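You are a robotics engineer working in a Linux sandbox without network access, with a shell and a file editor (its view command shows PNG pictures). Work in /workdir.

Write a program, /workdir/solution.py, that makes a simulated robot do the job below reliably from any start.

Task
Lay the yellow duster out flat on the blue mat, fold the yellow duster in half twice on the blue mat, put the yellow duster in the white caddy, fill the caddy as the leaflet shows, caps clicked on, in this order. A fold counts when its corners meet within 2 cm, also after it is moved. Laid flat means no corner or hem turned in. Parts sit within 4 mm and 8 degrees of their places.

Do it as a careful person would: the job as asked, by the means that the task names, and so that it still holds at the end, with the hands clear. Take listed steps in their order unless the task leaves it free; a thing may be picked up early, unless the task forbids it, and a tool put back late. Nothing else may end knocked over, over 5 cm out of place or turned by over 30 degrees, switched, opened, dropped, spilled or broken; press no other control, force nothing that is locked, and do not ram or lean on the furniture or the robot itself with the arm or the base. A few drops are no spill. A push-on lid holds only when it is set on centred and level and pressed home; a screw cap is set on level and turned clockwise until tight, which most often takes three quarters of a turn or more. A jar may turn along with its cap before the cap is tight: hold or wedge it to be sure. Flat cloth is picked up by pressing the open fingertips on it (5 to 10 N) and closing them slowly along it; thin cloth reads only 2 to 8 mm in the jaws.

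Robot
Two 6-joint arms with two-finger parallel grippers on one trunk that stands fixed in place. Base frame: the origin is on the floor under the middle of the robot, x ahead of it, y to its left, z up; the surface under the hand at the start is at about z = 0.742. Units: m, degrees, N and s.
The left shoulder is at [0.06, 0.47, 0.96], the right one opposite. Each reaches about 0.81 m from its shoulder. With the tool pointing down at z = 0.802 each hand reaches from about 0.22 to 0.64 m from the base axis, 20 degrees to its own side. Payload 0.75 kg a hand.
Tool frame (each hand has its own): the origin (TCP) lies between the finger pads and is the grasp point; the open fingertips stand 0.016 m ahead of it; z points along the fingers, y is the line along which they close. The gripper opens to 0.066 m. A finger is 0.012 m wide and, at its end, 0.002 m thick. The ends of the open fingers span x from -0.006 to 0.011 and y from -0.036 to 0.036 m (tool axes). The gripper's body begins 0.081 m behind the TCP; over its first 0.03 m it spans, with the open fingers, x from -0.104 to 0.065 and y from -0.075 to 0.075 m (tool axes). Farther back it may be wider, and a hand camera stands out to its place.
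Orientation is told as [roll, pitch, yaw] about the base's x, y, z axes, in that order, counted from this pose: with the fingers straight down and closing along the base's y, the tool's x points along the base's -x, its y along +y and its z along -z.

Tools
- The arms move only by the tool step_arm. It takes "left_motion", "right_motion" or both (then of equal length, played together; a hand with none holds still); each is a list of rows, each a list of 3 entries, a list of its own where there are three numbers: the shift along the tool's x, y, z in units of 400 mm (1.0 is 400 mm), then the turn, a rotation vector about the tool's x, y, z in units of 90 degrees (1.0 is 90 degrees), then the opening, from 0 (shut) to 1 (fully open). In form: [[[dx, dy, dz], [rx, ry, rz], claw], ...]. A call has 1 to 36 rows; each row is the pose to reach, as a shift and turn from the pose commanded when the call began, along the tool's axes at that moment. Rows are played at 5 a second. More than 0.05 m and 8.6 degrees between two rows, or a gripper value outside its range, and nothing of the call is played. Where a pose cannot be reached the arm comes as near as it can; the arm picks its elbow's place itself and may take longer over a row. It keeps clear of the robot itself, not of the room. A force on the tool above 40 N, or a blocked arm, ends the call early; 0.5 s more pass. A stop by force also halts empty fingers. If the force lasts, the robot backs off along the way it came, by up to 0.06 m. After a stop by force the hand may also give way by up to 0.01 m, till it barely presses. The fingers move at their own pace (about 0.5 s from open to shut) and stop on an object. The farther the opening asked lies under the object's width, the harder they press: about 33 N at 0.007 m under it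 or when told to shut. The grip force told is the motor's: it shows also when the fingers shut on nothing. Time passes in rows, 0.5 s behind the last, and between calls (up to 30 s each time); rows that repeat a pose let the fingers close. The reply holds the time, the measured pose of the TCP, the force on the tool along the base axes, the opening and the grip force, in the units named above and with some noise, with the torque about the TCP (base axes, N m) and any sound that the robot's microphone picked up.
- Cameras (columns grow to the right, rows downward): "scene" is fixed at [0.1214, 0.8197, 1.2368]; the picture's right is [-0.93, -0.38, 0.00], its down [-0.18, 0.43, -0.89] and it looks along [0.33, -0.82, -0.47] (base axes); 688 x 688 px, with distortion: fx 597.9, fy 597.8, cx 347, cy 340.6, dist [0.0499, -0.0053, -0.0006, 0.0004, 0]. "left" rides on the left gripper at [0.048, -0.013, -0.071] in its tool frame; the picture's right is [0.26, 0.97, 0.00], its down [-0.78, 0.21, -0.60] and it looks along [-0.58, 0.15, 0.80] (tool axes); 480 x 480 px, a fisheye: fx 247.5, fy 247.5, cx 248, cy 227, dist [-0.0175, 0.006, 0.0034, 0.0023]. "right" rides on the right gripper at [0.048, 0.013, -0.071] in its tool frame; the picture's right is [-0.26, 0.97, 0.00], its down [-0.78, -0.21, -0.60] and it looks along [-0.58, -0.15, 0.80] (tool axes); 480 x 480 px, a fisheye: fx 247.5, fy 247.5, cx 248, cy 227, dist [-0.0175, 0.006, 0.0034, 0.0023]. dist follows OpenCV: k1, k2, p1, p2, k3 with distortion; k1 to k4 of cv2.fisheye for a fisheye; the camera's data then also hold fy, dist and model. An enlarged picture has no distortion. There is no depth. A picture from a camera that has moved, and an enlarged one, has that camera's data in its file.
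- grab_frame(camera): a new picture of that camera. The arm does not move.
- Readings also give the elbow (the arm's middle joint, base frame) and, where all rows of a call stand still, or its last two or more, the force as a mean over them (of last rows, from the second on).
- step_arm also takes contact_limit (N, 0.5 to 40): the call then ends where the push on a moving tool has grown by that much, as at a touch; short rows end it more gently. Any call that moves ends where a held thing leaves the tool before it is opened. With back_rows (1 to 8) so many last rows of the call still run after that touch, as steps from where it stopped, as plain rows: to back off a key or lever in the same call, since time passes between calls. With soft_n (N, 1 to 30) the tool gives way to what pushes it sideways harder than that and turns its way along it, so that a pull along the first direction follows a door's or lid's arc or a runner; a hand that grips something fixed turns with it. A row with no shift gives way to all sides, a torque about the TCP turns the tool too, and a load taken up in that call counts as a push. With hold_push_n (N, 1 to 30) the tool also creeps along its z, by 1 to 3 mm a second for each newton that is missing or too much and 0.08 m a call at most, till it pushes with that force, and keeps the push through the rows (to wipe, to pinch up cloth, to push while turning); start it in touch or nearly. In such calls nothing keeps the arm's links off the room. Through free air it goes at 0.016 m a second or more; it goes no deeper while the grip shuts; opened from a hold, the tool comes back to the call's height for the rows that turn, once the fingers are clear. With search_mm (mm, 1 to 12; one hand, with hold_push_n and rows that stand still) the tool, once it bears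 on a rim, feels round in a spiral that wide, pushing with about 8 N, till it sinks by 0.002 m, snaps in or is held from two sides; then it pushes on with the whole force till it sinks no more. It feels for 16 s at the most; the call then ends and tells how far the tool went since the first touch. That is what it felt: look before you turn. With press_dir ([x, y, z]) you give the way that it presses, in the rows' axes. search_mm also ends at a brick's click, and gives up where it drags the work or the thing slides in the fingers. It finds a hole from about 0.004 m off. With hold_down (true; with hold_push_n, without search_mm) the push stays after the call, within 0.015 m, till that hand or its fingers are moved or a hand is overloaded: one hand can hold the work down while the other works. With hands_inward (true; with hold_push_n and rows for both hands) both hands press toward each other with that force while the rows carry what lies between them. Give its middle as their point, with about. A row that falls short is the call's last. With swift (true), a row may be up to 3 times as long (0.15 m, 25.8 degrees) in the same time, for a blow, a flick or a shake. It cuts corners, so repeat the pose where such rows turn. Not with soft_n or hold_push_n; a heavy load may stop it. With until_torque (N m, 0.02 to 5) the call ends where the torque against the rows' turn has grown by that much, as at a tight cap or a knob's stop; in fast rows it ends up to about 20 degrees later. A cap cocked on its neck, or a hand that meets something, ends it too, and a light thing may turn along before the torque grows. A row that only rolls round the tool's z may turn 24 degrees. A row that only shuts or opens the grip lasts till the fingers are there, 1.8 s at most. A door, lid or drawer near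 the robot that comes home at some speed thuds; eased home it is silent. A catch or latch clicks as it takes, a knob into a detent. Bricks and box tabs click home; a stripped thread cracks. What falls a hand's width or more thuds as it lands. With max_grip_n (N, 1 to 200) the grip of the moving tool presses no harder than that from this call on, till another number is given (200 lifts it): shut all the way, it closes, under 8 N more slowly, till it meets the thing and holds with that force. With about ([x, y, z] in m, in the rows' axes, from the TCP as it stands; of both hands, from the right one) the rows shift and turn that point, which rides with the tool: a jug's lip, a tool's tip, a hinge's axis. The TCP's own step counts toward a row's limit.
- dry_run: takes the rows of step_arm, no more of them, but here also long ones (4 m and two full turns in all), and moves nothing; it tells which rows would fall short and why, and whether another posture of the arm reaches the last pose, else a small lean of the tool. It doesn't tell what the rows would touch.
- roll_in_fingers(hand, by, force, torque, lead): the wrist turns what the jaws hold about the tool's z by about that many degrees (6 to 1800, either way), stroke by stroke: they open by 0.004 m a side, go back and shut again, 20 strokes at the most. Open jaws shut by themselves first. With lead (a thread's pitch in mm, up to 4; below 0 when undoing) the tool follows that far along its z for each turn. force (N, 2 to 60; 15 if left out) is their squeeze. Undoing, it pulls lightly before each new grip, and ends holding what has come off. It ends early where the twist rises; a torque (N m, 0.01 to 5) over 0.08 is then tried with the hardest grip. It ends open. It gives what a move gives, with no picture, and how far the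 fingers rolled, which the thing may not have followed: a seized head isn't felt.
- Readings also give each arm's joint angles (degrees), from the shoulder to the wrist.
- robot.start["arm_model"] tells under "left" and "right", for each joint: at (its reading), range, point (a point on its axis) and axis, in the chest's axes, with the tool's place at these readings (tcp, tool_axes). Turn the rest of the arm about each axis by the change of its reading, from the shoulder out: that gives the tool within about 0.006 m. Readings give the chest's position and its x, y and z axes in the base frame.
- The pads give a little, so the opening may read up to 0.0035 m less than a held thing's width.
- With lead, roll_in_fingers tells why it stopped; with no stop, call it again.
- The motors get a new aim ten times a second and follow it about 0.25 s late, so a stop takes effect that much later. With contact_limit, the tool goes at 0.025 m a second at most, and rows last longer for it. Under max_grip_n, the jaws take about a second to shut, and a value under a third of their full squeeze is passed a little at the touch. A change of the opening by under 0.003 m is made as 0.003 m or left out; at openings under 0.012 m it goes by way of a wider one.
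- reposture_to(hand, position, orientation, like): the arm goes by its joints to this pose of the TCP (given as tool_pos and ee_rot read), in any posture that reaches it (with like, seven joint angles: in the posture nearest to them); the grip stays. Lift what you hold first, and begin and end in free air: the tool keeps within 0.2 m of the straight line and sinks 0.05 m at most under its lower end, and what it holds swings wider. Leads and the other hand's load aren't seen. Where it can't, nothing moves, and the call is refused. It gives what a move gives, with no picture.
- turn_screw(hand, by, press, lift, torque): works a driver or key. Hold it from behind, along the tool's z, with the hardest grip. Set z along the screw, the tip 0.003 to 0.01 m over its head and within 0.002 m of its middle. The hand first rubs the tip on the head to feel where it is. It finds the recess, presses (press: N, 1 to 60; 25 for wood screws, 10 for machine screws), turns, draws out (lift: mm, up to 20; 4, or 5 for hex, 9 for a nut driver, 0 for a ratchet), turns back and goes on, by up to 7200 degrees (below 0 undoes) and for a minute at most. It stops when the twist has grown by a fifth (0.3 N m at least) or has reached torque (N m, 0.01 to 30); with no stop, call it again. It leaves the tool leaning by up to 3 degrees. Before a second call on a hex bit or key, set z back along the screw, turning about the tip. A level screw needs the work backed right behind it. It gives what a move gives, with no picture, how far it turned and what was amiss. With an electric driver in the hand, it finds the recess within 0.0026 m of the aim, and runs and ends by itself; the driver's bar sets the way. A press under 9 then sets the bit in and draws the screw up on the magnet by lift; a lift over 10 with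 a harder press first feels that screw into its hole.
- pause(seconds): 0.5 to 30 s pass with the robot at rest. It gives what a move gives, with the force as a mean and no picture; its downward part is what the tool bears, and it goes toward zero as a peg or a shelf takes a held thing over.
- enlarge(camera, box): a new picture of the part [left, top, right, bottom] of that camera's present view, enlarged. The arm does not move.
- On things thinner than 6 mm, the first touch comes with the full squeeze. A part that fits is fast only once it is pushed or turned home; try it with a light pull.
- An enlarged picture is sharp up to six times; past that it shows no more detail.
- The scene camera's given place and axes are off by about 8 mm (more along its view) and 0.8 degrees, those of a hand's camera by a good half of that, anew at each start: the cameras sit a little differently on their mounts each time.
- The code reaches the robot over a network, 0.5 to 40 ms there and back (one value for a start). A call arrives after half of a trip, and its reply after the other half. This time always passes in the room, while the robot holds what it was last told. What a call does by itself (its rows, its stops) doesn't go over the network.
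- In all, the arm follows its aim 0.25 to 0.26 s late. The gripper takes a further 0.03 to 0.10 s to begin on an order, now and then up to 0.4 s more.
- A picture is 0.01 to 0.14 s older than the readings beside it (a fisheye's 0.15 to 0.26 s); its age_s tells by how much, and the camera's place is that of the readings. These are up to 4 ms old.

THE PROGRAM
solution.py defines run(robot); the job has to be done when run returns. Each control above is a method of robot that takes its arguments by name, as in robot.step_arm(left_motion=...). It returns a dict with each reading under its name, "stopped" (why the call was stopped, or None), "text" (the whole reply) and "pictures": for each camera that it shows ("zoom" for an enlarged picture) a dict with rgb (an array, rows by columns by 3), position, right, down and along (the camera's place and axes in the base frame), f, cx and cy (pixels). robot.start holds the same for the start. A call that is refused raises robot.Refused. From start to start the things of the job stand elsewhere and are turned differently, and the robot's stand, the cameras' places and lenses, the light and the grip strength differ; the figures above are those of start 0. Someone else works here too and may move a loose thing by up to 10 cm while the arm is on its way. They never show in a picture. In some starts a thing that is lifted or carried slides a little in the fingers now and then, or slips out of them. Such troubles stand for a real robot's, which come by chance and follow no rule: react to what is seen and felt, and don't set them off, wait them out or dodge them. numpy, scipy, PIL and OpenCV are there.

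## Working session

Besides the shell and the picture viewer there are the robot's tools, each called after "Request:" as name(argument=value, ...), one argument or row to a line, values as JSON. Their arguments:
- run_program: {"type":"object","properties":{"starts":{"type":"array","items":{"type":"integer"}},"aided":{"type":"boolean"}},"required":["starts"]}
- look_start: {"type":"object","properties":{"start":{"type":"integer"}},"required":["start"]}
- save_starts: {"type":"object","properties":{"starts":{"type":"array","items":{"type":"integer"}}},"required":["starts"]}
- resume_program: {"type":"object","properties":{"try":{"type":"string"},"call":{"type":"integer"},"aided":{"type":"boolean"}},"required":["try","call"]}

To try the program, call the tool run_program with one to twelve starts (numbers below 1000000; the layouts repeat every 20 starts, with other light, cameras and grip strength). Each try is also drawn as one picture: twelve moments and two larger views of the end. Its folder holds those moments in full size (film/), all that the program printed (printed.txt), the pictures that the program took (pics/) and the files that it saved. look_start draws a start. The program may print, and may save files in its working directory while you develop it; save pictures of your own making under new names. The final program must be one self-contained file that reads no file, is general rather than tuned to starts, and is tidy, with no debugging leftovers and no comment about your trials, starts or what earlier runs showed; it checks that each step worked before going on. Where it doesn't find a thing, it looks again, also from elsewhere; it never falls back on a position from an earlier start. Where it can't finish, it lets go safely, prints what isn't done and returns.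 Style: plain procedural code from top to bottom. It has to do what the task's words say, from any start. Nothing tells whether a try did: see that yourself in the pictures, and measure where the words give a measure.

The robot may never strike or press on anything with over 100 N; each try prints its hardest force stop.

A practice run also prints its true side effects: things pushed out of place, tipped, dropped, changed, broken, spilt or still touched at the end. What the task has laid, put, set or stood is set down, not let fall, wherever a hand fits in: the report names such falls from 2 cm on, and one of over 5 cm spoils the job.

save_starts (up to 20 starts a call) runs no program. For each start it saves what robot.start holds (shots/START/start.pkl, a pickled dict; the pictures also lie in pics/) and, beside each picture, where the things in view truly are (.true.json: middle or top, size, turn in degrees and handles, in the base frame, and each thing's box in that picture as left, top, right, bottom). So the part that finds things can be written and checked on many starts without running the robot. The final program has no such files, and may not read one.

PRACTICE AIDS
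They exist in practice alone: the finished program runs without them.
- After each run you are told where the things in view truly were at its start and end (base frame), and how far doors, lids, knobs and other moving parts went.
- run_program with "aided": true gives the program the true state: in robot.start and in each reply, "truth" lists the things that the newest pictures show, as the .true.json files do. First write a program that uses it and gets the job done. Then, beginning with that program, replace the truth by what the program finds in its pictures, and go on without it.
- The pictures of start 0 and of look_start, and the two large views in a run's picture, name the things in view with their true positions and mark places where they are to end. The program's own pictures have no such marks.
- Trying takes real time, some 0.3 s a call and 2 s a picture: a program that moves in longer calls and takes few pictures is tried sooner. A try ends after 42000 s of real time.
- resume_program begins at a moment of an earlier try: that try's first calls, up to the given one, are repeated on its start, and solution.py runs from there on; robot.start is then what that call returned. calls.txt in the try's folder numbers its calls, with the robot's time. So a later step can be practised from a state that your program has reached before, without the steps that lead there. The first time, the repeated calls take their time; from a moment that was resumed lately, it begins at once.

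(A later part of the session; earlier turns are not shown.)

```bash
cd /workdir; ls; wc -l src/*.py dev/*.py
```

```text
build.py
dev
mont.py
pics
runs
shots
snaps.py
solution.py
src
start0
v
    30 src/a_head.py
   145 src/b_kin.py
   196 src/c_motion.py
   132 src/d_camera.py
   149 src/e_calib.py
    67 src/f_clear.py
   117 src/g_clothsee.py
   191 src/h_clothdo.py
    41 src/i_unfold.py
    80 src/j_fold.py
    18 dev/an1.py
    34 dev/an2.py
    22 dev/an3.py
    19 dev/an4.py
    71 dev/an5.py
    71 dev/an6.py
    11 dev/an7.py
    60 dev/cam0.py
    98 dev/devtools.py
    36 dev/e2.py
    29 dev/e3.py
    21 dev/e4.py
    50 dev/e5.py
    49 dev/e6.py
    42 dev/kin0.py
    75 dev/lib0.py
    33 dev/mock.py
  1246 dev/sol.py
    11 dev/t1.py
    24 dev/t2.py
    13 dev/t3.py
    26 dev/t4.py
    33 dev/t5.py
    15 dev/t6.py
    15 dev/t7.py
  3270 total
```

```bash
cd /workdir; cat src/a_head.py src/b_kin.py src/c_motion.py
```

```text
"""Lay out and fold the duster, put it in the caddy, then stand the cleaning kit in the caddy's wells.

Lengths are in metres and angles in degrees unless a name says otherwise. All poses are true poses in
the base frame: the motion layer makes up for joint offsets, sag and friction.
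"""
import cv2
import numpy as np
from scipy import ndimage
from scipy.optimize import least_squares
from scipy.spatial.transform import Rotation

HANDS = ("left", "right")
SIDE = {"left": 1, "right": -1}
OTHER = {"left": "right", "right": "left"}
UP = np.array([0.0, 0.0, 1.0])

MAT_Z = 0.742
TABLE_Z = 0.740
MAT_HALF = np.array([0.218, 0.213])

JAW = 0.066
TIP = np.array([0.0025, 0.0, 0.016])     # middle of the fingertips, tool frame

S = {}                                   # everything that is learnt while the program runs


class GiveUp(Exception):
    """A step cannot be finished."""


# ---------------------------------------------------------------- geometry and kinematics

DOWN = np.diag([-1.0, 1.0, -1.0])
FLANGE = np.array([[0.0, 0.0, 1.0], [0.0, 1.0, 0.0], [-1.0, 0.0, 0.0]])
ARM_SPAN = 0.592                         # farthest shoulder-to-wrist distance that is used


def rotvec(v):
    return cv2.Rodrigues(np.asarray(v, float))[0]


def rotlog(R):
    return Rotation.from_matrix(R).as_rotvec()


def turn_z(deg):
    return rotvec([0, 0, np.radians(deg)])


def unit(v):
    v = np.asarray(v, float)
    return v / (np.linalg.norm(v, axis=-1, keepdims=True) + 1e-12)


def norm(v):
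    return np.linalg.norm(v, axis=-1)


def wrap(deg, period=360):
    return (deg + period / 2) % period - period / 2


def angle_of(v):
    return np.degrees(np.arctan2(v[1], v[0]))


def direction(deg):
    return np.array([np.cos(np.radians(deg)), np.sin(np.radians(deg))])


def at_height(xy, z):
    return np.array([xy[0], xy[1], z])


def facing(heading, tilt=0.0, twist=0.0):
    """Tool axes with the fingers leaning by tilt toward heading; without twist they close level, across it."""
    return turn_z(heading) @ rotvec([0, -np.radians(tilt), 0]) @ turn_z(twist) @ DOWN


def bearing(hand, p):
    return angle_of(np.asarray(p)[:2] - S["shoulder"][hand][:2])


def forward(hand, q):
    """TCP, tool axes and the joints' axes and points for six joint angles (radians)."""
    s = -SIDE[hand]
    shoulder = S["shoulder"][hand]
    R1 = rotvec([0, 0, s * q[0]])
    R2 = R1 @ rotvec([0, q[1], 0])
    R3 = R2 @ rotvec([0, q[2] - np.pi / 2, 0])
    R5 = R3 @ rotvec([s * q[3], 0, 0]) @ rotvec([0, q[4], 0])
    elbow = shoulder + R2 @ [0.06, 0, 0.3]
    wrist = elbow + 0.3 * R3[:, 0]
    R = R5 @ rotvec([s * q[5], 0, 0]) @ FLANGE
    return wrist + 0.2 * R[:, 2], R, (R1[:, 1], R5[:, 1], elbow, wrist)


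def inverse(hand, p, R, near=None):
    """Joint angles (radians) for a tool pose, in the wrist posture nearest to near."""
    s = -SIDE[hand]
    w = p - 0.2 * R[:, 2] - S["shoulder"][hand]
    yaw, out, d = np.arctan2(w[1], w[0]), np.hypot(w[0], w[1]), norm(w)
    upper, lower, crank = np.hypot(0.06, 0.3), 0.3, np.arctan2(0.06, 0.3)
    at_shoulder = np.arccos(np.clip((upper ** 2 + d ** 2 - lower ** 2) / (2 * upper * d), -1, 1))
    at_elbow = np.arccos(np.clip((upper ** 2 + lower ** 2 - d ** 2) / (2 * upper * lower), -1, 1))
    q2, q3 = np.arctan2(out, w[2]) - at_shoulder - crank, np.pi - at_elbow + crank
    M = (rotvec([0, 0, yaw]) @ rotvec([0, q2 + q3 - np.pi / 2, 0])).T @ R @ FLANGE.T
    roll, pitch = np.arctan2(M[1, 0], -M[2, 0]), np.arccos(np.clip(M[0, 0], -1, 1))
    twist = np.arctan2(M[0, 1], M[0, 2])
    both = wrap(np.array([[s * yaw, q2, q3, s * roll, pitch, s * twist],
                          [s * yaw, q2, q3, s * roll + np.pi, -pitch, s * twist + np.pi]]), 2 * np.pi)
    return both[np.argmin(np.abs(both[:, 3] - (0 if near is None else near[3])))]


def reachable(hand, p, R, margin=0.0):
    d = norm(p - 0.2 * R[:, 2] - S["shoulder"][hand])
    q = np.degrees(inverse(hand, p, R))
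    return 0.16 < d < ARM_SPAN - margin and 12 < q[4] < 120 and abs(q[5]) < 165 and abs(q[3]) < 80


def least_tilt(hand, points, heading, most=45, margin=0.012, least=0):
    """The smallest lean toward heading with which the hand reaches all the points, or None."""
    for tilt in np.arange(least, most + 0.1, 2.5):
        if all(reachable(hand, p, facing(heading, tilt), margin) for p in points):
            return tilt
    return None


def give(hand, p, R):
    """How far the tool gives to a push from below (metres a newton)."""
    hinge, wrist_hinge, elbow, wrist = forward(hand, inverse(hand, p, R))[2]
    levers = [np.cross(axis, p - point)[2] for axis, point in ((hinge, S["shoulder"][hand]), (hinge, elbow), (wrist_hinge, wrist))]
    return np.radians([0.14, 0.165, 0.5]) @ np.square(levers) + 0.0001


def sag(hand, q):
    """How far gravity pulls each joint off its command (radians)."""
    p, R, (hinge, wrist_hinge, elbow, wrist) = forward(hand, q)
    shoulder = S["shoulder"][hand]
    loads = [(7.8, (shoulder + elbow) / 2), (6.9, (elbow + wrist) / 2), (8.8, wrist + 0.07 * R[:, 2] - 0.01 * R[:, 0])]

    def torque(axis, point, first):
        return sum(w * (axis[1] * (c - point)[0] - axis[0] * (c - point)[1]) for w, c in loads[first:])

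    return np.radians([0, 0.14 * torque(hinge, shoulder, 0), 0.165 * torque(hinge, elbow, 1), 0,
                       0.5 * torque(wrist_hinge, wrist, 2), 0])


def hand_balls(p, R, opening):
    """Balls (x, y, z, radius) that fill out a hand."""
    half = opening / 2
    local = np.array([[0.002, half + 0.003, 0.008, 0.009], [0.002, half + 0.009, -0.012, 0.014], [0.0, half + 0.016, -0.036, 0.021],
                      [0.0, half + 0.018, -0.064, 0.024], [0.0, 0.05, -0.10, 0.032]])
    local = np.vstack([local, local * [1, -1, 1, 1],
                       [[0.05, 0, -0.082, 0.026], [0, 0, -0.105, 0.04], [0, 0, -0.15, 0.04], [0, 0, -0.2, 0.04],
                        [-0.05, 0, -0.135, 0.025], [-0.088, 0, -0.122, 0.036]]])
    return np.c_[p + local[:, :3] @ R.T, local[:, 3]]


def arm_balls(hand, p, R, opening):
    elbow, wrist = forward(hand, inverse(hand, p, R))[2][2:]
    return np.vstack([hand_balls(p, R, opening), np.c_[np.linspace(elbow, wrist, 7), np.full(7, 0.04)]])


def gap(balls, others):
    """The least distance between two sets of balls."""
    if not len(others):
        return 1.0
    return (norm(balls[:, None, :3] - others[None, :, :3]) - balls[:, None, 3] - others[None, :, 3]).min()


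def arms_gap(left, right):
    return gap(arm_balls("left", *left), arm_balls("right", *right))


# ---------------------------------------------------------------- motion

FRICTION = np.radians([0.27, 0.63, 0.5, 0.15, 0.14, 0.36])      # how far a moving joint trails its command


def begin(robot):
    start = robot.start
    chest = np.array(start["chest position"])
    S.clear()
    S.update(robot=robot, shoulder={}, offset={}, mount={}, mount_read={}, command={}, aim={}, lead={}, trim={},
             joints={}, lens=start["pictures"], gain={}, scene_fix=np.zeros(6), parts={})
    for hand in HANDS:
        S["shoulder"][hand] = np.round(chest, 2) + [0.06, 0.47 * SIDE[hand], 0]
        S["offset"][hand] = np.zeros(6)
        S["lead"][hand] = np.zeros(6)
        S["trim"][hand] = np.zeros(6)
    take_readings(start)
    for hand in HANDS:
        p, R = read_pose(hand)
        picture = start["pictures"][hand]
        S["mount_read"][hand] = (R.T @ (picture["position"] - p), R.T @ camera_axes(picture))
        S["mount"][hand] = np.zeros(6)
        S["aim"][hand] = (p, R, min(start[hand + "_grip_width"], JAW))
        lose_track(hand)


def read_pose(hand):
    reply = S["reply"]
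    R = Rotation.from_euler("xyz", reply[hand + "_ee_rot"], degrees=True).as_matrix() @ DOWN
    return np.array(reply[hand + "_tool_pos"]), R


def take_readings(reply):
    S["reply"] = reply
    for hand in HANDS:
        told = np.radians(np.delete(reply[hand + "_joint angles"], 2))
        S["joints"][hand] = inverse(hand, *read_pose(hand), told)


def pose(hand):
    """Where the TCP truly is, and its axes."""
    return forward(hand, S["joints"][hand] + S["offset"][hand])[:2]


def width(hand):
    return S["reply"][hand + "_grip_width"]


def tcp_for(tips, R):
    """The TCP that puts the middle of the fingertips at tips."""
    return np.asarray(tips, float) - R @ TIP


def command_for(hand, q):
    """The pose to command so that the motors come to the angles q."""
    return forward(hand, q - sag(hand, q) + FRICTION * S["lead"][hand] + S["trim"][hand])[:2]


def lose_track(hand, opening=None):
    """After a move that the robot ended or steered by itself, go on from where the hand is."""
    S["aim"][hand] = (*pose(hand), S["aim"][hand][2] if opening is None else opening)
    S["lead"][hand] = np.zeros(6)
    S["trim"][hand] = np.zeros(6)
    S["command"][hand] = command_for(hand, S["joints"][hand])


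def find_track(hand):
    """In free air, command a pose outright, so that the commanded pose is known again."""
    p, R = command_for(hand, S["joints"][hand])
    try:
        reply = S["robot"].reposture_to(hand=hand, position=p.tolist(), like=S["reply"][hand + "_joint angles"],
                                        orientation=Rotation.from_matrix(R @ DOWN).as_euler("xyz", degrees=True).tolist())
    except S["robot"].Refused:
        return
    take_readings(reply)
    S["command"][hand] = (p, R)


def send(rows, **options):
    """Play commanded poses (position, axes, opening), as many for each hand. Returns why it stopped, or None."""
    count = len(next(iter(rows.values())))
    size = int(np.ceil(count / np.ceil(count / 36)))
    for first in range(0, count, size):
        motions = {}
        for hand, poses in rows.items():
            p0, R0 = S["command"][hand]
            motions[hand + "_motion"] = [
                [(R0.T @ (p - p0) / 0.4).tolist(), (rotlog(R0.T @ R) / (np.pi / 2)).tolist(),
                 float(np.clip(opening / JAW, 0, 1))] for p, R, opening in poses[first:first + size]]
        reply = S["robot"].step_arm(**motions, **options)
        take_readings(reply)
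        for hand, poses in rows.items():
            S["command"][hand] = poses[first:first + size][-1][:2]
            if reply["stopped"] or "hold_push_n" in options or "soft_n" in options:
                lose_track(hand, poses[first:first + size][-1][2])
        if reply["stopped"]:
            return reply["stopped"]
    return None


def follow(paths, hold=0, **options):
    """Move through true poses, one a row, and then rest for hold rows."""
    rows = {}
    for hand, path in paths.items():
        before = inverse(hand, *S["aim"][hand][:2], S["joints"][hand])
        last = S["command"][hand]
        rows[hand] = []
        for p, R, opening in path:
            q = inverse(hand, p, R, before)
            S["lead"][hand] = np.clip(S["lead"][hand] + (q - before) / np.radians(0.12), -1, 1)
            S["trim"][hand] = S["trim"][hand] * np.exp(-np.abs(q - before).max() / np.radians(25))
            rows[hand].append((*command_for(hand, q - S["offset"][hand]), opening))
            before = q
        S["aim"][hand] = path[-1]
    rows = split_long_rows(rows, 3 if options.get("swift") else 1)
    return send({hand: r + [r[-1]] * hold for hand, r in rows.items()}, **options)


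def blend(a, b, t):
    return a[0] + (b[0] - a[0]) * t, a[1] @ rotvec(rotlog(a[1].T @ b[1]) * t), a[2] + (b[2] - a[2]) * t


def stride(a, b, step, turn):
    return max(norm(b[0] - a[0]) / step, np.degrees(norm(rotlog(a[1].T @ b[1]))) / turn)


def split_long_rows(rows, scale):
    last = {hand: (*S["command"][hand], r[0][2]) for hand, r in rows.items()}
    out = {hand: [] for hand in rows}
    for i in range(len(next(iter(rows.values())))):
        parts = int(max(stride(last[h], rows[h][i], 0.0495 * scale, 8.5 * scale) for h in rows)) + 1
        for hand in rows:
            out[hand] += [blend(last[hand], rows[hand][i], k / parts) for k in range(1, parts + 1)]
            last[hand] = rows[hand][i]
    return out


def move(goals, step=0.042, turn=7.2, hold=0, **options):
    """Move hands along straight lines through waypoints (position, axes, opening); None keeps a value."""
    ways = {}
    for hand, points in goals.items():
        ways[hand] = [S["aim"][hand]]
        for point in points if isinstance(points, list) else [points]:
            point = tuple(point) + (None,) * (3 - len(point))
            ways[hand].append(tuple(old if new is None else new for old, new in zip(ways[hand][-1], point)))
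    legs = max(len(way) for way in ways.values()) - 1
    for way in ways.values():
        way += [way[-1]] * (legs + 1 - len(way))
    lengths = [max(max(stride(w[i], w[i + 1], step, turn), abs(w[i + 1][2] - w[i][2]) / 0.03, 1e-3)
                   for w in ways.values()) for i in range(legs)]
    ends = np.cumsum([0] + lengths)
    count = int(np.ceil(ends[-1] + (1.0 if ends[-1] > 1 else 0)))
    pace = np.minimum(1, np.minimum(np.arange(count) + 0.7, (count - np.arange(count) - 0.5) / 1.3))
    marks = np.interp(np.cumsum(pace) / pace.sum() * ends[-1], ends, np.arange(legs + 1))
    paths = {hand: [blend(way[min(int(m), legs - 1)], way[min(int(m), legs - 1) + 1], m - min(int(m), legs - 1))
                    for m in marks] for hand, way in ways.items()}
    return follow(paths, hold, **options)


def set_jaws(openings, rows=1, hold=0, **options):
    """Open or shut the fingers over so many rows while the arms hold their commands."""
    poses = {}
    for hand, opening in openings.items():
        p, R, before = S["aim"][hand]
        poses[hand] = [(*S["command"][hand], o) for o in list(np.linspace(before, opening, rows + 1)[1:]) + [opening] * hold]
        S["aim"][hand] = (p, R, opening)
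    return send(poses, **options)


def miss(hand):
    """From where the TCP is to where it should be."""
    return S["aim"][hand][0] - pose(hand)[0]


def settle(hands, tolerance=0.001, tries=3):
    """Take out what sag and friction have left of the error, in free air."""
    for _ in range(tries):
        rows = {}
        for hand in hands:
            p, R, opening = S["aim"][hand]
            if norm(miss(hand)) < tolerance and norm(rotlog(R.T @ pose(hand)[1])) < np.radians(0.7):
                continue
            q = inverse(hand, p, R, S["joints"][hand]) - S["offset"][hand]
            error = np.clip(q - S["joints"][hand], -0.04, 0.04)
            for j in np.flatnonzero(np.abs(error) > np.radians(0.05)):
                if error[j] * S["lead"][hand][j] > 0:
                    S["trim"][hand][j] += error[j]
                else:
                    S["trim"][hand][j] += 0.5 * error[j]
                    S["lead"][hand][j] = 0.7 * np.sign(error[j])
            rows[hand] = [(*command_for(hand, q), opening)]
        if not rows:
            return
        send(split_long_rows(rows, 1))
```

```bash
cd /workdir; cat src/d_camera.py src/e_calib.py src/f_clear.py
```

```text
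# ---------------------------------------------------------------- cameras


def camera_axes(picture):
    u, _, v = np.linalg.svd(np.array([picture["right"], picture["down"], picture["along"]]).T)
    return u @ v


def place_view(view):
    """Give a view the true place and axes of its camera."""
    name = view["camera"]
    if name == "scene":
        view["p"] = view["position"] + S["scene_fix"][:3]
        view["R"] = rotvec(S["scene_fix"][3:]) @ camera_axes(view)
    else:
        view["tool"] = forward(name, view["q"] + S["offset"][name])[:2]
        p, R = mount_pose(name, S["mount"][name])
        view["p"], view["R"] = view["tool"][0] + view["tool"][1] @ p, view["tool"][1] @ R
    return view


def mount_pose(hand, fix):
    p, R = S["mount_read"][hand]
    return p + fix[:3], rotvec(fix[3:]) @ R


def look(camera, around=None):
    """A new picture with its camera's true pose; with points given, the part that shows them, enlarged."""
    robot = S["robot"]
    if around is None:
        reply = robot.grab_frame(camera=camera)
    else:
        whole = place_view(dict(S["lens"][camera], camera=camera, q=S["joints"].get(camera)))
        size = whole["rgb"].shape[0]
        pixels = np.clip(project(whole, around), 0, size)
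        side = np.clip(np.ptp(pixels, axis=0).max(), size / 6, size)
        corner = np.clip((pixels.min(0) + pixels.max(0) - side) / 2, 0, size - side)
        reply = robot.enlarge(camera=camera, box=[int(b) for b in np.r_[corner, corner + side]])
    view = dict(reply["pictures"][camera if around is None else "zoom"], camera=camera)
    if camera != "scene":
        p, R = S["mount_read"][camera]
        tool_axes = camera_axes(view) @ R.T
        view["q"] = inverse(camera, view["position"] - tool_axes @ p, tool_axes, S["joints"][camera])
    return place_view(view)


def camera_rays(view, pixels):
    """Unit rays in the camera's own axes."""
    d = (np.asarray(pixels, float).reshape(-1, 2) - [view["cx"], view["cy"]]) / [view["f"], view.get("fy", view["f"])]
    if view.get("model") == "fisheye":
        k, r = view["dist"], np.maximum(norm(d), 1e-9)
        t = r
        for _ in range(8):
            t = r / (1 + t ** 2 * (k[0] + t ** 2 * (k[1] + t ** 2 * (k[2] + t ** 2 * k[3]))))
        return np.c_[d * (np.sin(t) / r)[:, None], np.cos(t)]
    if "dist" in view and len(d):
        d = cv2.undistortPoints(d[:, None], np.eye(3), np.asarray(view["dist"], float))[:, 0]
    return unit(np.c_[d, np.ones(len(d))])


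def camera_pixels(view, X):
    """Pixels of points given in the camera's own axes."""
    if view.get("model") == "fisheye":
        k, r = view["dist"], np.maximum(np.hypot(X[..., 0], X[..., 1]), 1e-9)
        t = np.minimum(np.arctan2(r, X[..., 2]), 1.5)
        s = t * (1 + t ** 2 * (k[0] + t ** 2 * (k[1] + t ** 2 * (k[2] + t ** 2 * k[3])))) / r
        x, y = X[..., 0] * s, X[..., 1] * s
    else:
        depth = np.maximum(X[..., 2], 1e-3)
        x, y = np.clip(X[..., 0] / depth, -2, 2), np.clip(X[..., 1] / depth, -2, 2)
        if "dist" in view:
            k, r2 = view["dist"], x * x + y * y
            s = 1 + r2 * (k[0] + r2 * (k[1] + r2 * k[4]))
            x, y = x * s + 2 * k[2] * x * y + k[3] * (r2 + 2 * x * x), y * s + k[2] * (r2 + 2 * y * y) + 2 * k[3] * x * y
    return np.stack([x * view["f"] + view["cx"], y * view.get("fy", view["f"]) + view["cy"]], -1)


def project(view, points):
    return camera_pixels(view, (np.asarray(points, float) - view["p"]) @ view["R"])


def rays(view, pixels):
    return camera_rays(view, pixels) @ view["R"].T


def on_plane(view, pixels, z):
    d = rays(view, pixels)
    return view["p"] + d * ((z - view["p"][2]) / np.minimum(d[:, 2], -1e-3))[:, None]


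def sample(image, pixels, outside=0):
    """Values of an image at an (n, m, 2) array of pixels."""
    pixels = pixels.astype(np.float32)
    return cv2.remap(image, pixels[..., 0], pixels[..., 1], cv2.INTER_LINEAR, borderValue=(outside,) * 3)


def hsv(view):
    """Hue in degrees, saturation from 0 to 1 and value, with the table white-balanced to grey 160."""
    if "hsv" not in view:
        rgb = cv2.GaussianBlur(view["rgb"].astype(np.float32), (0, 0), 0.8) * np.float32(S["gain"].get(view["camera"], 1))
        view["hsv"] = cv2.split(cv2.cvtColor(rgb, cv2.COLOR_RGB2HSV))
    return view["hsv"]


def disc(radius):
    return cv2.getStructuringElement(cv2.MORPH_ELLIPSE, (2 * radius + 1, 2 * radius + 1))


def tidy(mask, radius=1):
    return cv2.morphologyEx(mask.astype(np.uint8), cv2.MORPH_OPEN, disc(radius)) > 0


def grow(mask, radius):
    return cv2.dilate(mask.astype(np.uint8), disc(radius)) > 0


def mat_mask(view):
    h, s, v = hsv(view)
    return tidy((h > 196) & (h < 244) & (s > 0.27) & (v > 45))


def balance_white(views):
    """Take each camera's colour cast from the grey table round the mat."""
    greys = {}
    for view in views:
        mat, (h, s, v) = mat_mask(view), hsv(view)
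        if mat.sum() > 1000:
            ring = grow(mat, 8) & ~grow(mat, 3) & (s < 0.25) & (v > np.median(v[mat]))
            greys.setdefault(view["camera"], []).append(view["rgb"][ring])
    for camera, pixels in greys.items():
        if len(np.vstack(pixels)) > 200:
            S["gain"][camera] = 160 / np.median(np.vstack(pixels), axis=0)


# ---------------------------------------------------------------- calibration on the mat's edges and the fingers

FINGER_EDGES = np.array([[[7.53, 2.14, 16.08], [11.29, 23.25, -14.0]],      # outline of a finger, from its pad (mm)
                         [[7.53, 1.21, 16.08], [-3.01, 1.21, 16.08]],
                         [[-3.01, 1.21, 16.08], [-17.84, 5.47, -24.0]]]) / 1000

# Offset from the mat's middle (outward to the hand's own side), height, heading off the arm's line, tilt, twist.
CALIBRATION_POSES = [(-0.13, 0.14, 1.05, 0, 5, 0), (-0.05, 0.16, 0.98, -15, 15, -50), (-0.06, 0.13, 0.91, 15, 25, -10),
                     (-0.14, 0.13, 0.92, 0, 0, 45), (-0.12, 0.20, 1.02, -20, 20, 85), (-0.16, 0.15, 1.06, 20, -12, 20),
                     (-0.10, 0.13, 0.95, 10, 35, 30)]


def mat_border(view):
    """Sub-pixel points of the mat's outline: those against the table, and those against something dark."""
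    mask = mat_mask(view)
    outlines = [c[:, 0] for c in cv2.findContours(mask.astype(np.uint8), cv2.RETR_EXTERNAL, cv2.CHAIN_APPROX_NONE)[0] if cv2.contourArea(c) > 600]
    if not outlines:
        return np.zeros((0, 2)), np.zeros((0, 2))
    points = np.vstack(outlines)[::2]
    gy, gx = np.gradient(cv2.GaussianBlur(mask.astype(np.float32), (0, 0), 2.5))
    outward = -unit(np.c_[gx[points[:, 1], points[:, 0]], gy[points[:, 1], points[:, 0]]])
    steps = np.arange(-4, 4.6, 0.5)
    profile = sample(view["rgb"].astype(np.float32), points[:, None] + outward[:, None] * steps[:, None])
    inner, outer = profile[:, :2].mean(1), profile[:, -2:].mean(1)
    found = []
    for channel, keep in ((0, (outer[:, 0] > inner[:, 0] + 35) & (np.ptp(outer, axis=1) < 0.25 * outer.max(1))),
                          (2, outer[:, 2] < 0.6 * inner[:, 2])):
        share = np.clip((profile[keep, :, channel] - inner[keep, channel, None]) / (outer - inner)[keep, channel, None], 0, 1)
        found.append(points[keep] + outward[keep] * (steps[-1] + 0.25 - share.sum(1) * 0.5)[:, None])
    return found


def mat_corners(mat, inset=0.0):
    signs = np.array([[-1, -1], [1, -1], [1, 1], [-1, 1]])
    return np.c_[mat[:2] + (signs * (MAT_HALF - inset)) @ turn_z(mat[2])[:2, :2].T, np.full(4, MAT_Z)]


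def off_segments(directions, starts, ends):
    """Signed angle from each ray to the nearest of some segments, all as seen from the origin."""
    a, b = unit(starts), unit(ends)
    n = unit(np.cross(a, b))
    across = directions @ n.T
    beyond = np.maximum(0, np.maximum(-directions @ np.cross(n, a).T, directions @ np.cross(n, b).T))
    gap = np.hypot(across, beyond)
    pick = np.arange(len(gap)), gap.argmin(1)
    return gap[pick] * np.sign(across[pick])


def off_mat(view, mat):
    corners = mat_corners(mat) - view["p"]
    return off_segments(view["border"] @ view["R"].T, corners, np.roll(corners, -1, 0)) * 250


def finger_edges(opening):
    edges = FINGER_EDGES + [0, opening / 2, 0]
    return np.concatenate([edges, edges * [1, -1, 1]])


def off_fingers(hand, directions):
    p, R = mount_pose(hand, S["mount"][hand])
    edges = finger_edges(JAW) - p
    return off_segments(directions @ R.T, edges[:, 0], edges[:, 1]) * 250


def thin_out(points, most):
    return points[::int(np.ceil(max(len(points), 1) / most))]


def find_mat(views):
    """The mat's middle and turn, roughly, from cameras that are not calibrated yet."""
    blue = np.vstack([on_plane(v, thin_out(np.argwhere(mat_mask(v))[:, ::-1], 3000), MAT_Z) for v in views])
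    blue = blue[(blue[:, 0] > 0.15) & (blue[:, 0] < 0.95) & (np.abs(blue[:, 1]) < 0.5)]
    if len(blue) < 300:
        return None
    return np.r_[np.percentile(blue[:, :2], [2, 98], axis=0).mean(0), 0.0]


def fit_calibration(views):
    """Fit joint offsets, camera mounts and the mat's place. Returns the share of the mat's edge points that fit."""
    fingers = {hand: [np.zeros((0, 3))] for hand in HANDS}
    for view in views:
        table_side, dark_side = mat_border(view)
        view["border"] = camera_rays(view, thin_out(table_side, 90))
        if view["camera"] in HANDS:
            seen = camera_rays(view, dark_side)
            p, R = S["mount_read"][view["camera"]]
            tips = unit(np.array([[0.003, JAW / 2, 0.016], [0.003, -JAW / 2, 0.016]]) - p) @ R
            fingers[view["camera"]].append(seen[(seen @ tips.T).max(1) > np.cos(0.27)])
    fingers = {hand: thin_out(np.vstack(f), 150) for hand, f in fingers.items()}
    arm_spread = [0.02] * 6 + [0.005] * 3 + [0.006] * 3
    spread = np.array(arm_spread * 2 + [0.007] * 3 + [0.01] * 3 + [0.05, 0.05, 1.0])
    guess = np.r_[np.zeros(30), S["mat"]]

    def apply(x):
        x = guess + x * spread
        for i, hand in enumerate(HANDS):
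            S["offset"][hand], S["mount"][hand] = x[12 * i:12 * i + 6], x[12 * i + 6:12 * i + 12]
        S["scene_fix"], S["mat"] = x[24:30], x[30:]
        return np.concatenate([off_mat(place_view(v), S["mat"]) for v in views])

    def errors(x, scale, finger_weight):
        e = np.concatenate([apply(x)] + [finger_weight * off_fingers(h, fingers[h]) for h in HANDS])
        return np.r_[np.sign(e) * scale * np.sqrt(np.log1p((e / scale) ** 2)), x * max(1.5, scale)]

    x = np.zeros(33)
    for scale, finger_weight in ((12, 0), (3, 0.3), (1.5, 0.7), (1, 1)):
        x = least_squares(errors, x, args=(scale, finger_weight), max_nfev=8, ftol=1e-4).x
    return np.mean(np.abs(apply(x)) < 1.5)


def rest_pose(hand):
    p = np.array([0.33, 0.40 * SIDE[hand], 1.05])
    return p, facing(bearing(hand, p)), JAW


def calibrate():
    """Learn how the arms and the cameras differ from what they report, and where the mat lies."""
    lifted = {h: [(at_height(pose(h)[0], max(pose(h)[0][2], 1.0)), None, JAW)] for h in HANDS}
    middle = np.array([0.5, 0.0, 0.0])
    for hand in HANDS:
        find_track(hand)
    views = []
    for attempt in range(3):
        for i, (dx, dy, z, swing, tilt, twist) in enumerate(CALIBRATION_POSES):
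            goals = {}
            for hand in HANDS:
                p = np.array([middle[0] + dx - 0.02 * attempt, middle[1] + SIDE[hand] * dy, z])
                R = facing(bearing(hand, p) + SIDE[hand] * swing, tilt, SIDE[hand] * twist)
                while not reachable(hand, p, R, 0.02):
                    p = p - 0.01 * at_height(direction(bearing(hand, p)), 0)
                goals[hand] = lifted.pop(hand, []) + [(p, R, JAW)]
            move(goals, hold=1)
            views += [look(hand) for hand in HANDS]
            if i == 0:
                views.append(look("scene"))
                found = find_mat(views)
                middle = middle if found is None else found
        S["mat"] = find_mat(views)
        if S["mat"] is not None and fit_calibration(views) > 0.75:
            for hand in HANDS:
                p, R, opening = S["aim"][hand]
                S["aim"][hand] = (*forward(hand, inverse(hand, p, R) + S["offset"][hand])[:2], opening)
            balance_white(views)
            return
    raise GiveUp("the blue mat was not found")




# ---------------------------------------------------------------- keeping clear

PARTS = {"bottle": (0.016, 0.101), "tube": (0.013, 0.082), "brush": (0.011, 0.086), "blower": (0.022, 0.115),
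         "bottle cap": (0.0135, 0.030), "tube cap": (0.0135, 0.015)}      # radius and height


def obstacles(without=()):
    """Balls that fill out the standing parts, the caddy's walls and the edge of the robot's own platform."""
    balls = [[0.13, y, 0.80, 0.045] for y in np.arange(-0.6, 0.61, 0.04)]
    for name, foot in S["parts"].items():
        if name not in without:
            radius, height = PARTS[name]
            balls += [[foot[0], foot[1], foot[2] + z, radius + 0.002] for z in np.arange(height - 0.6 * radius, 0, -radius)]
    if "caddy" in S and "caddy" not in without:
        rim = caddy_point([[-0.102, 0.102], [0.165, 0.102], [0.165, -0.102], [-0.102, -0.102], [-0.102, 0.102]])
        balls += [[p[0], p[1], 0.759, 0.012] for a, b in zip(rim, rim[1:]) for p in np.linspace(a, b, 16)]
    return np.array(balls)


def caddy_point(local):
    """From the caddy's own plan, whose origin is the middle of the tray, to the base frame."""
    return S["caddy"][:2] + np.asarray(local, float) @ turn_z(S["caddy"][2])[:2, :2].T


def room_gap(goal, without=()):
    return gap(hand_balls(*goal), obstacles(without))


def way_gap(ways):
    """The least gap between the two arms as they follow equally long lists of waypoints from where they are."""
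    ways = {hand: [S["aim"][hand]] + ways.get(hand, []) for hand in HANDS}
    legs = max(len(way) for way in ways.values()) - 1
    ways = {hand: way + [way[-1]] * (legs + 1 - len(way)) for hand, way in ways.items()}
    return min(arms_gap(*[blend(ways[hand][i], ways[hand][i + 1], t) for hand in HANDS])
               for i in range(legs) for t in (0.2, 0.4, 0.6, 0.8, 1.0))


def raised(goal, by):
    return goal[0] + by * UP, goal[1], goal[2]


def pulled_in(hand, p, R, margin=0.01):
    """The nearest point to p, toward the shoulder, that the hand reaches with these axes."""
    for _ in range(60):
        if norm(p - 0.2 * R[:, 2] - S["shoulder"][hand]) < ARM_SPAN - margin:
            break
        p = p - 0.005 * at_height(direction(bearing(hand, p)), 0)
    return p


def travel(goals, hold=0):
    """Take hands to a pose, or a list of them, by way of a height that clears the table's things, and clear of each other."""
    def way(hand, back):
        rest = goals[hand] if isinstance(goals[hand], list) else [goals[hand]]
        points = []
        for p, R, opening in (S["aim"][hand], rest[0]):
            p = at_height(p, max(p[2], 0.89)) - back * at_height(direction(bearing(hand, p)), 0)
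            points.append((pulled_in(hand, p, R, 0), R, opening))
        return points + rest

    for back in (0.0, 0.06, 0.12, 0.18):
        ways = {hand: way(hand, back) for hand in goals}
        if way_gap(ways) > 0.012:
            break
    return move(ways, hold=hold)
```

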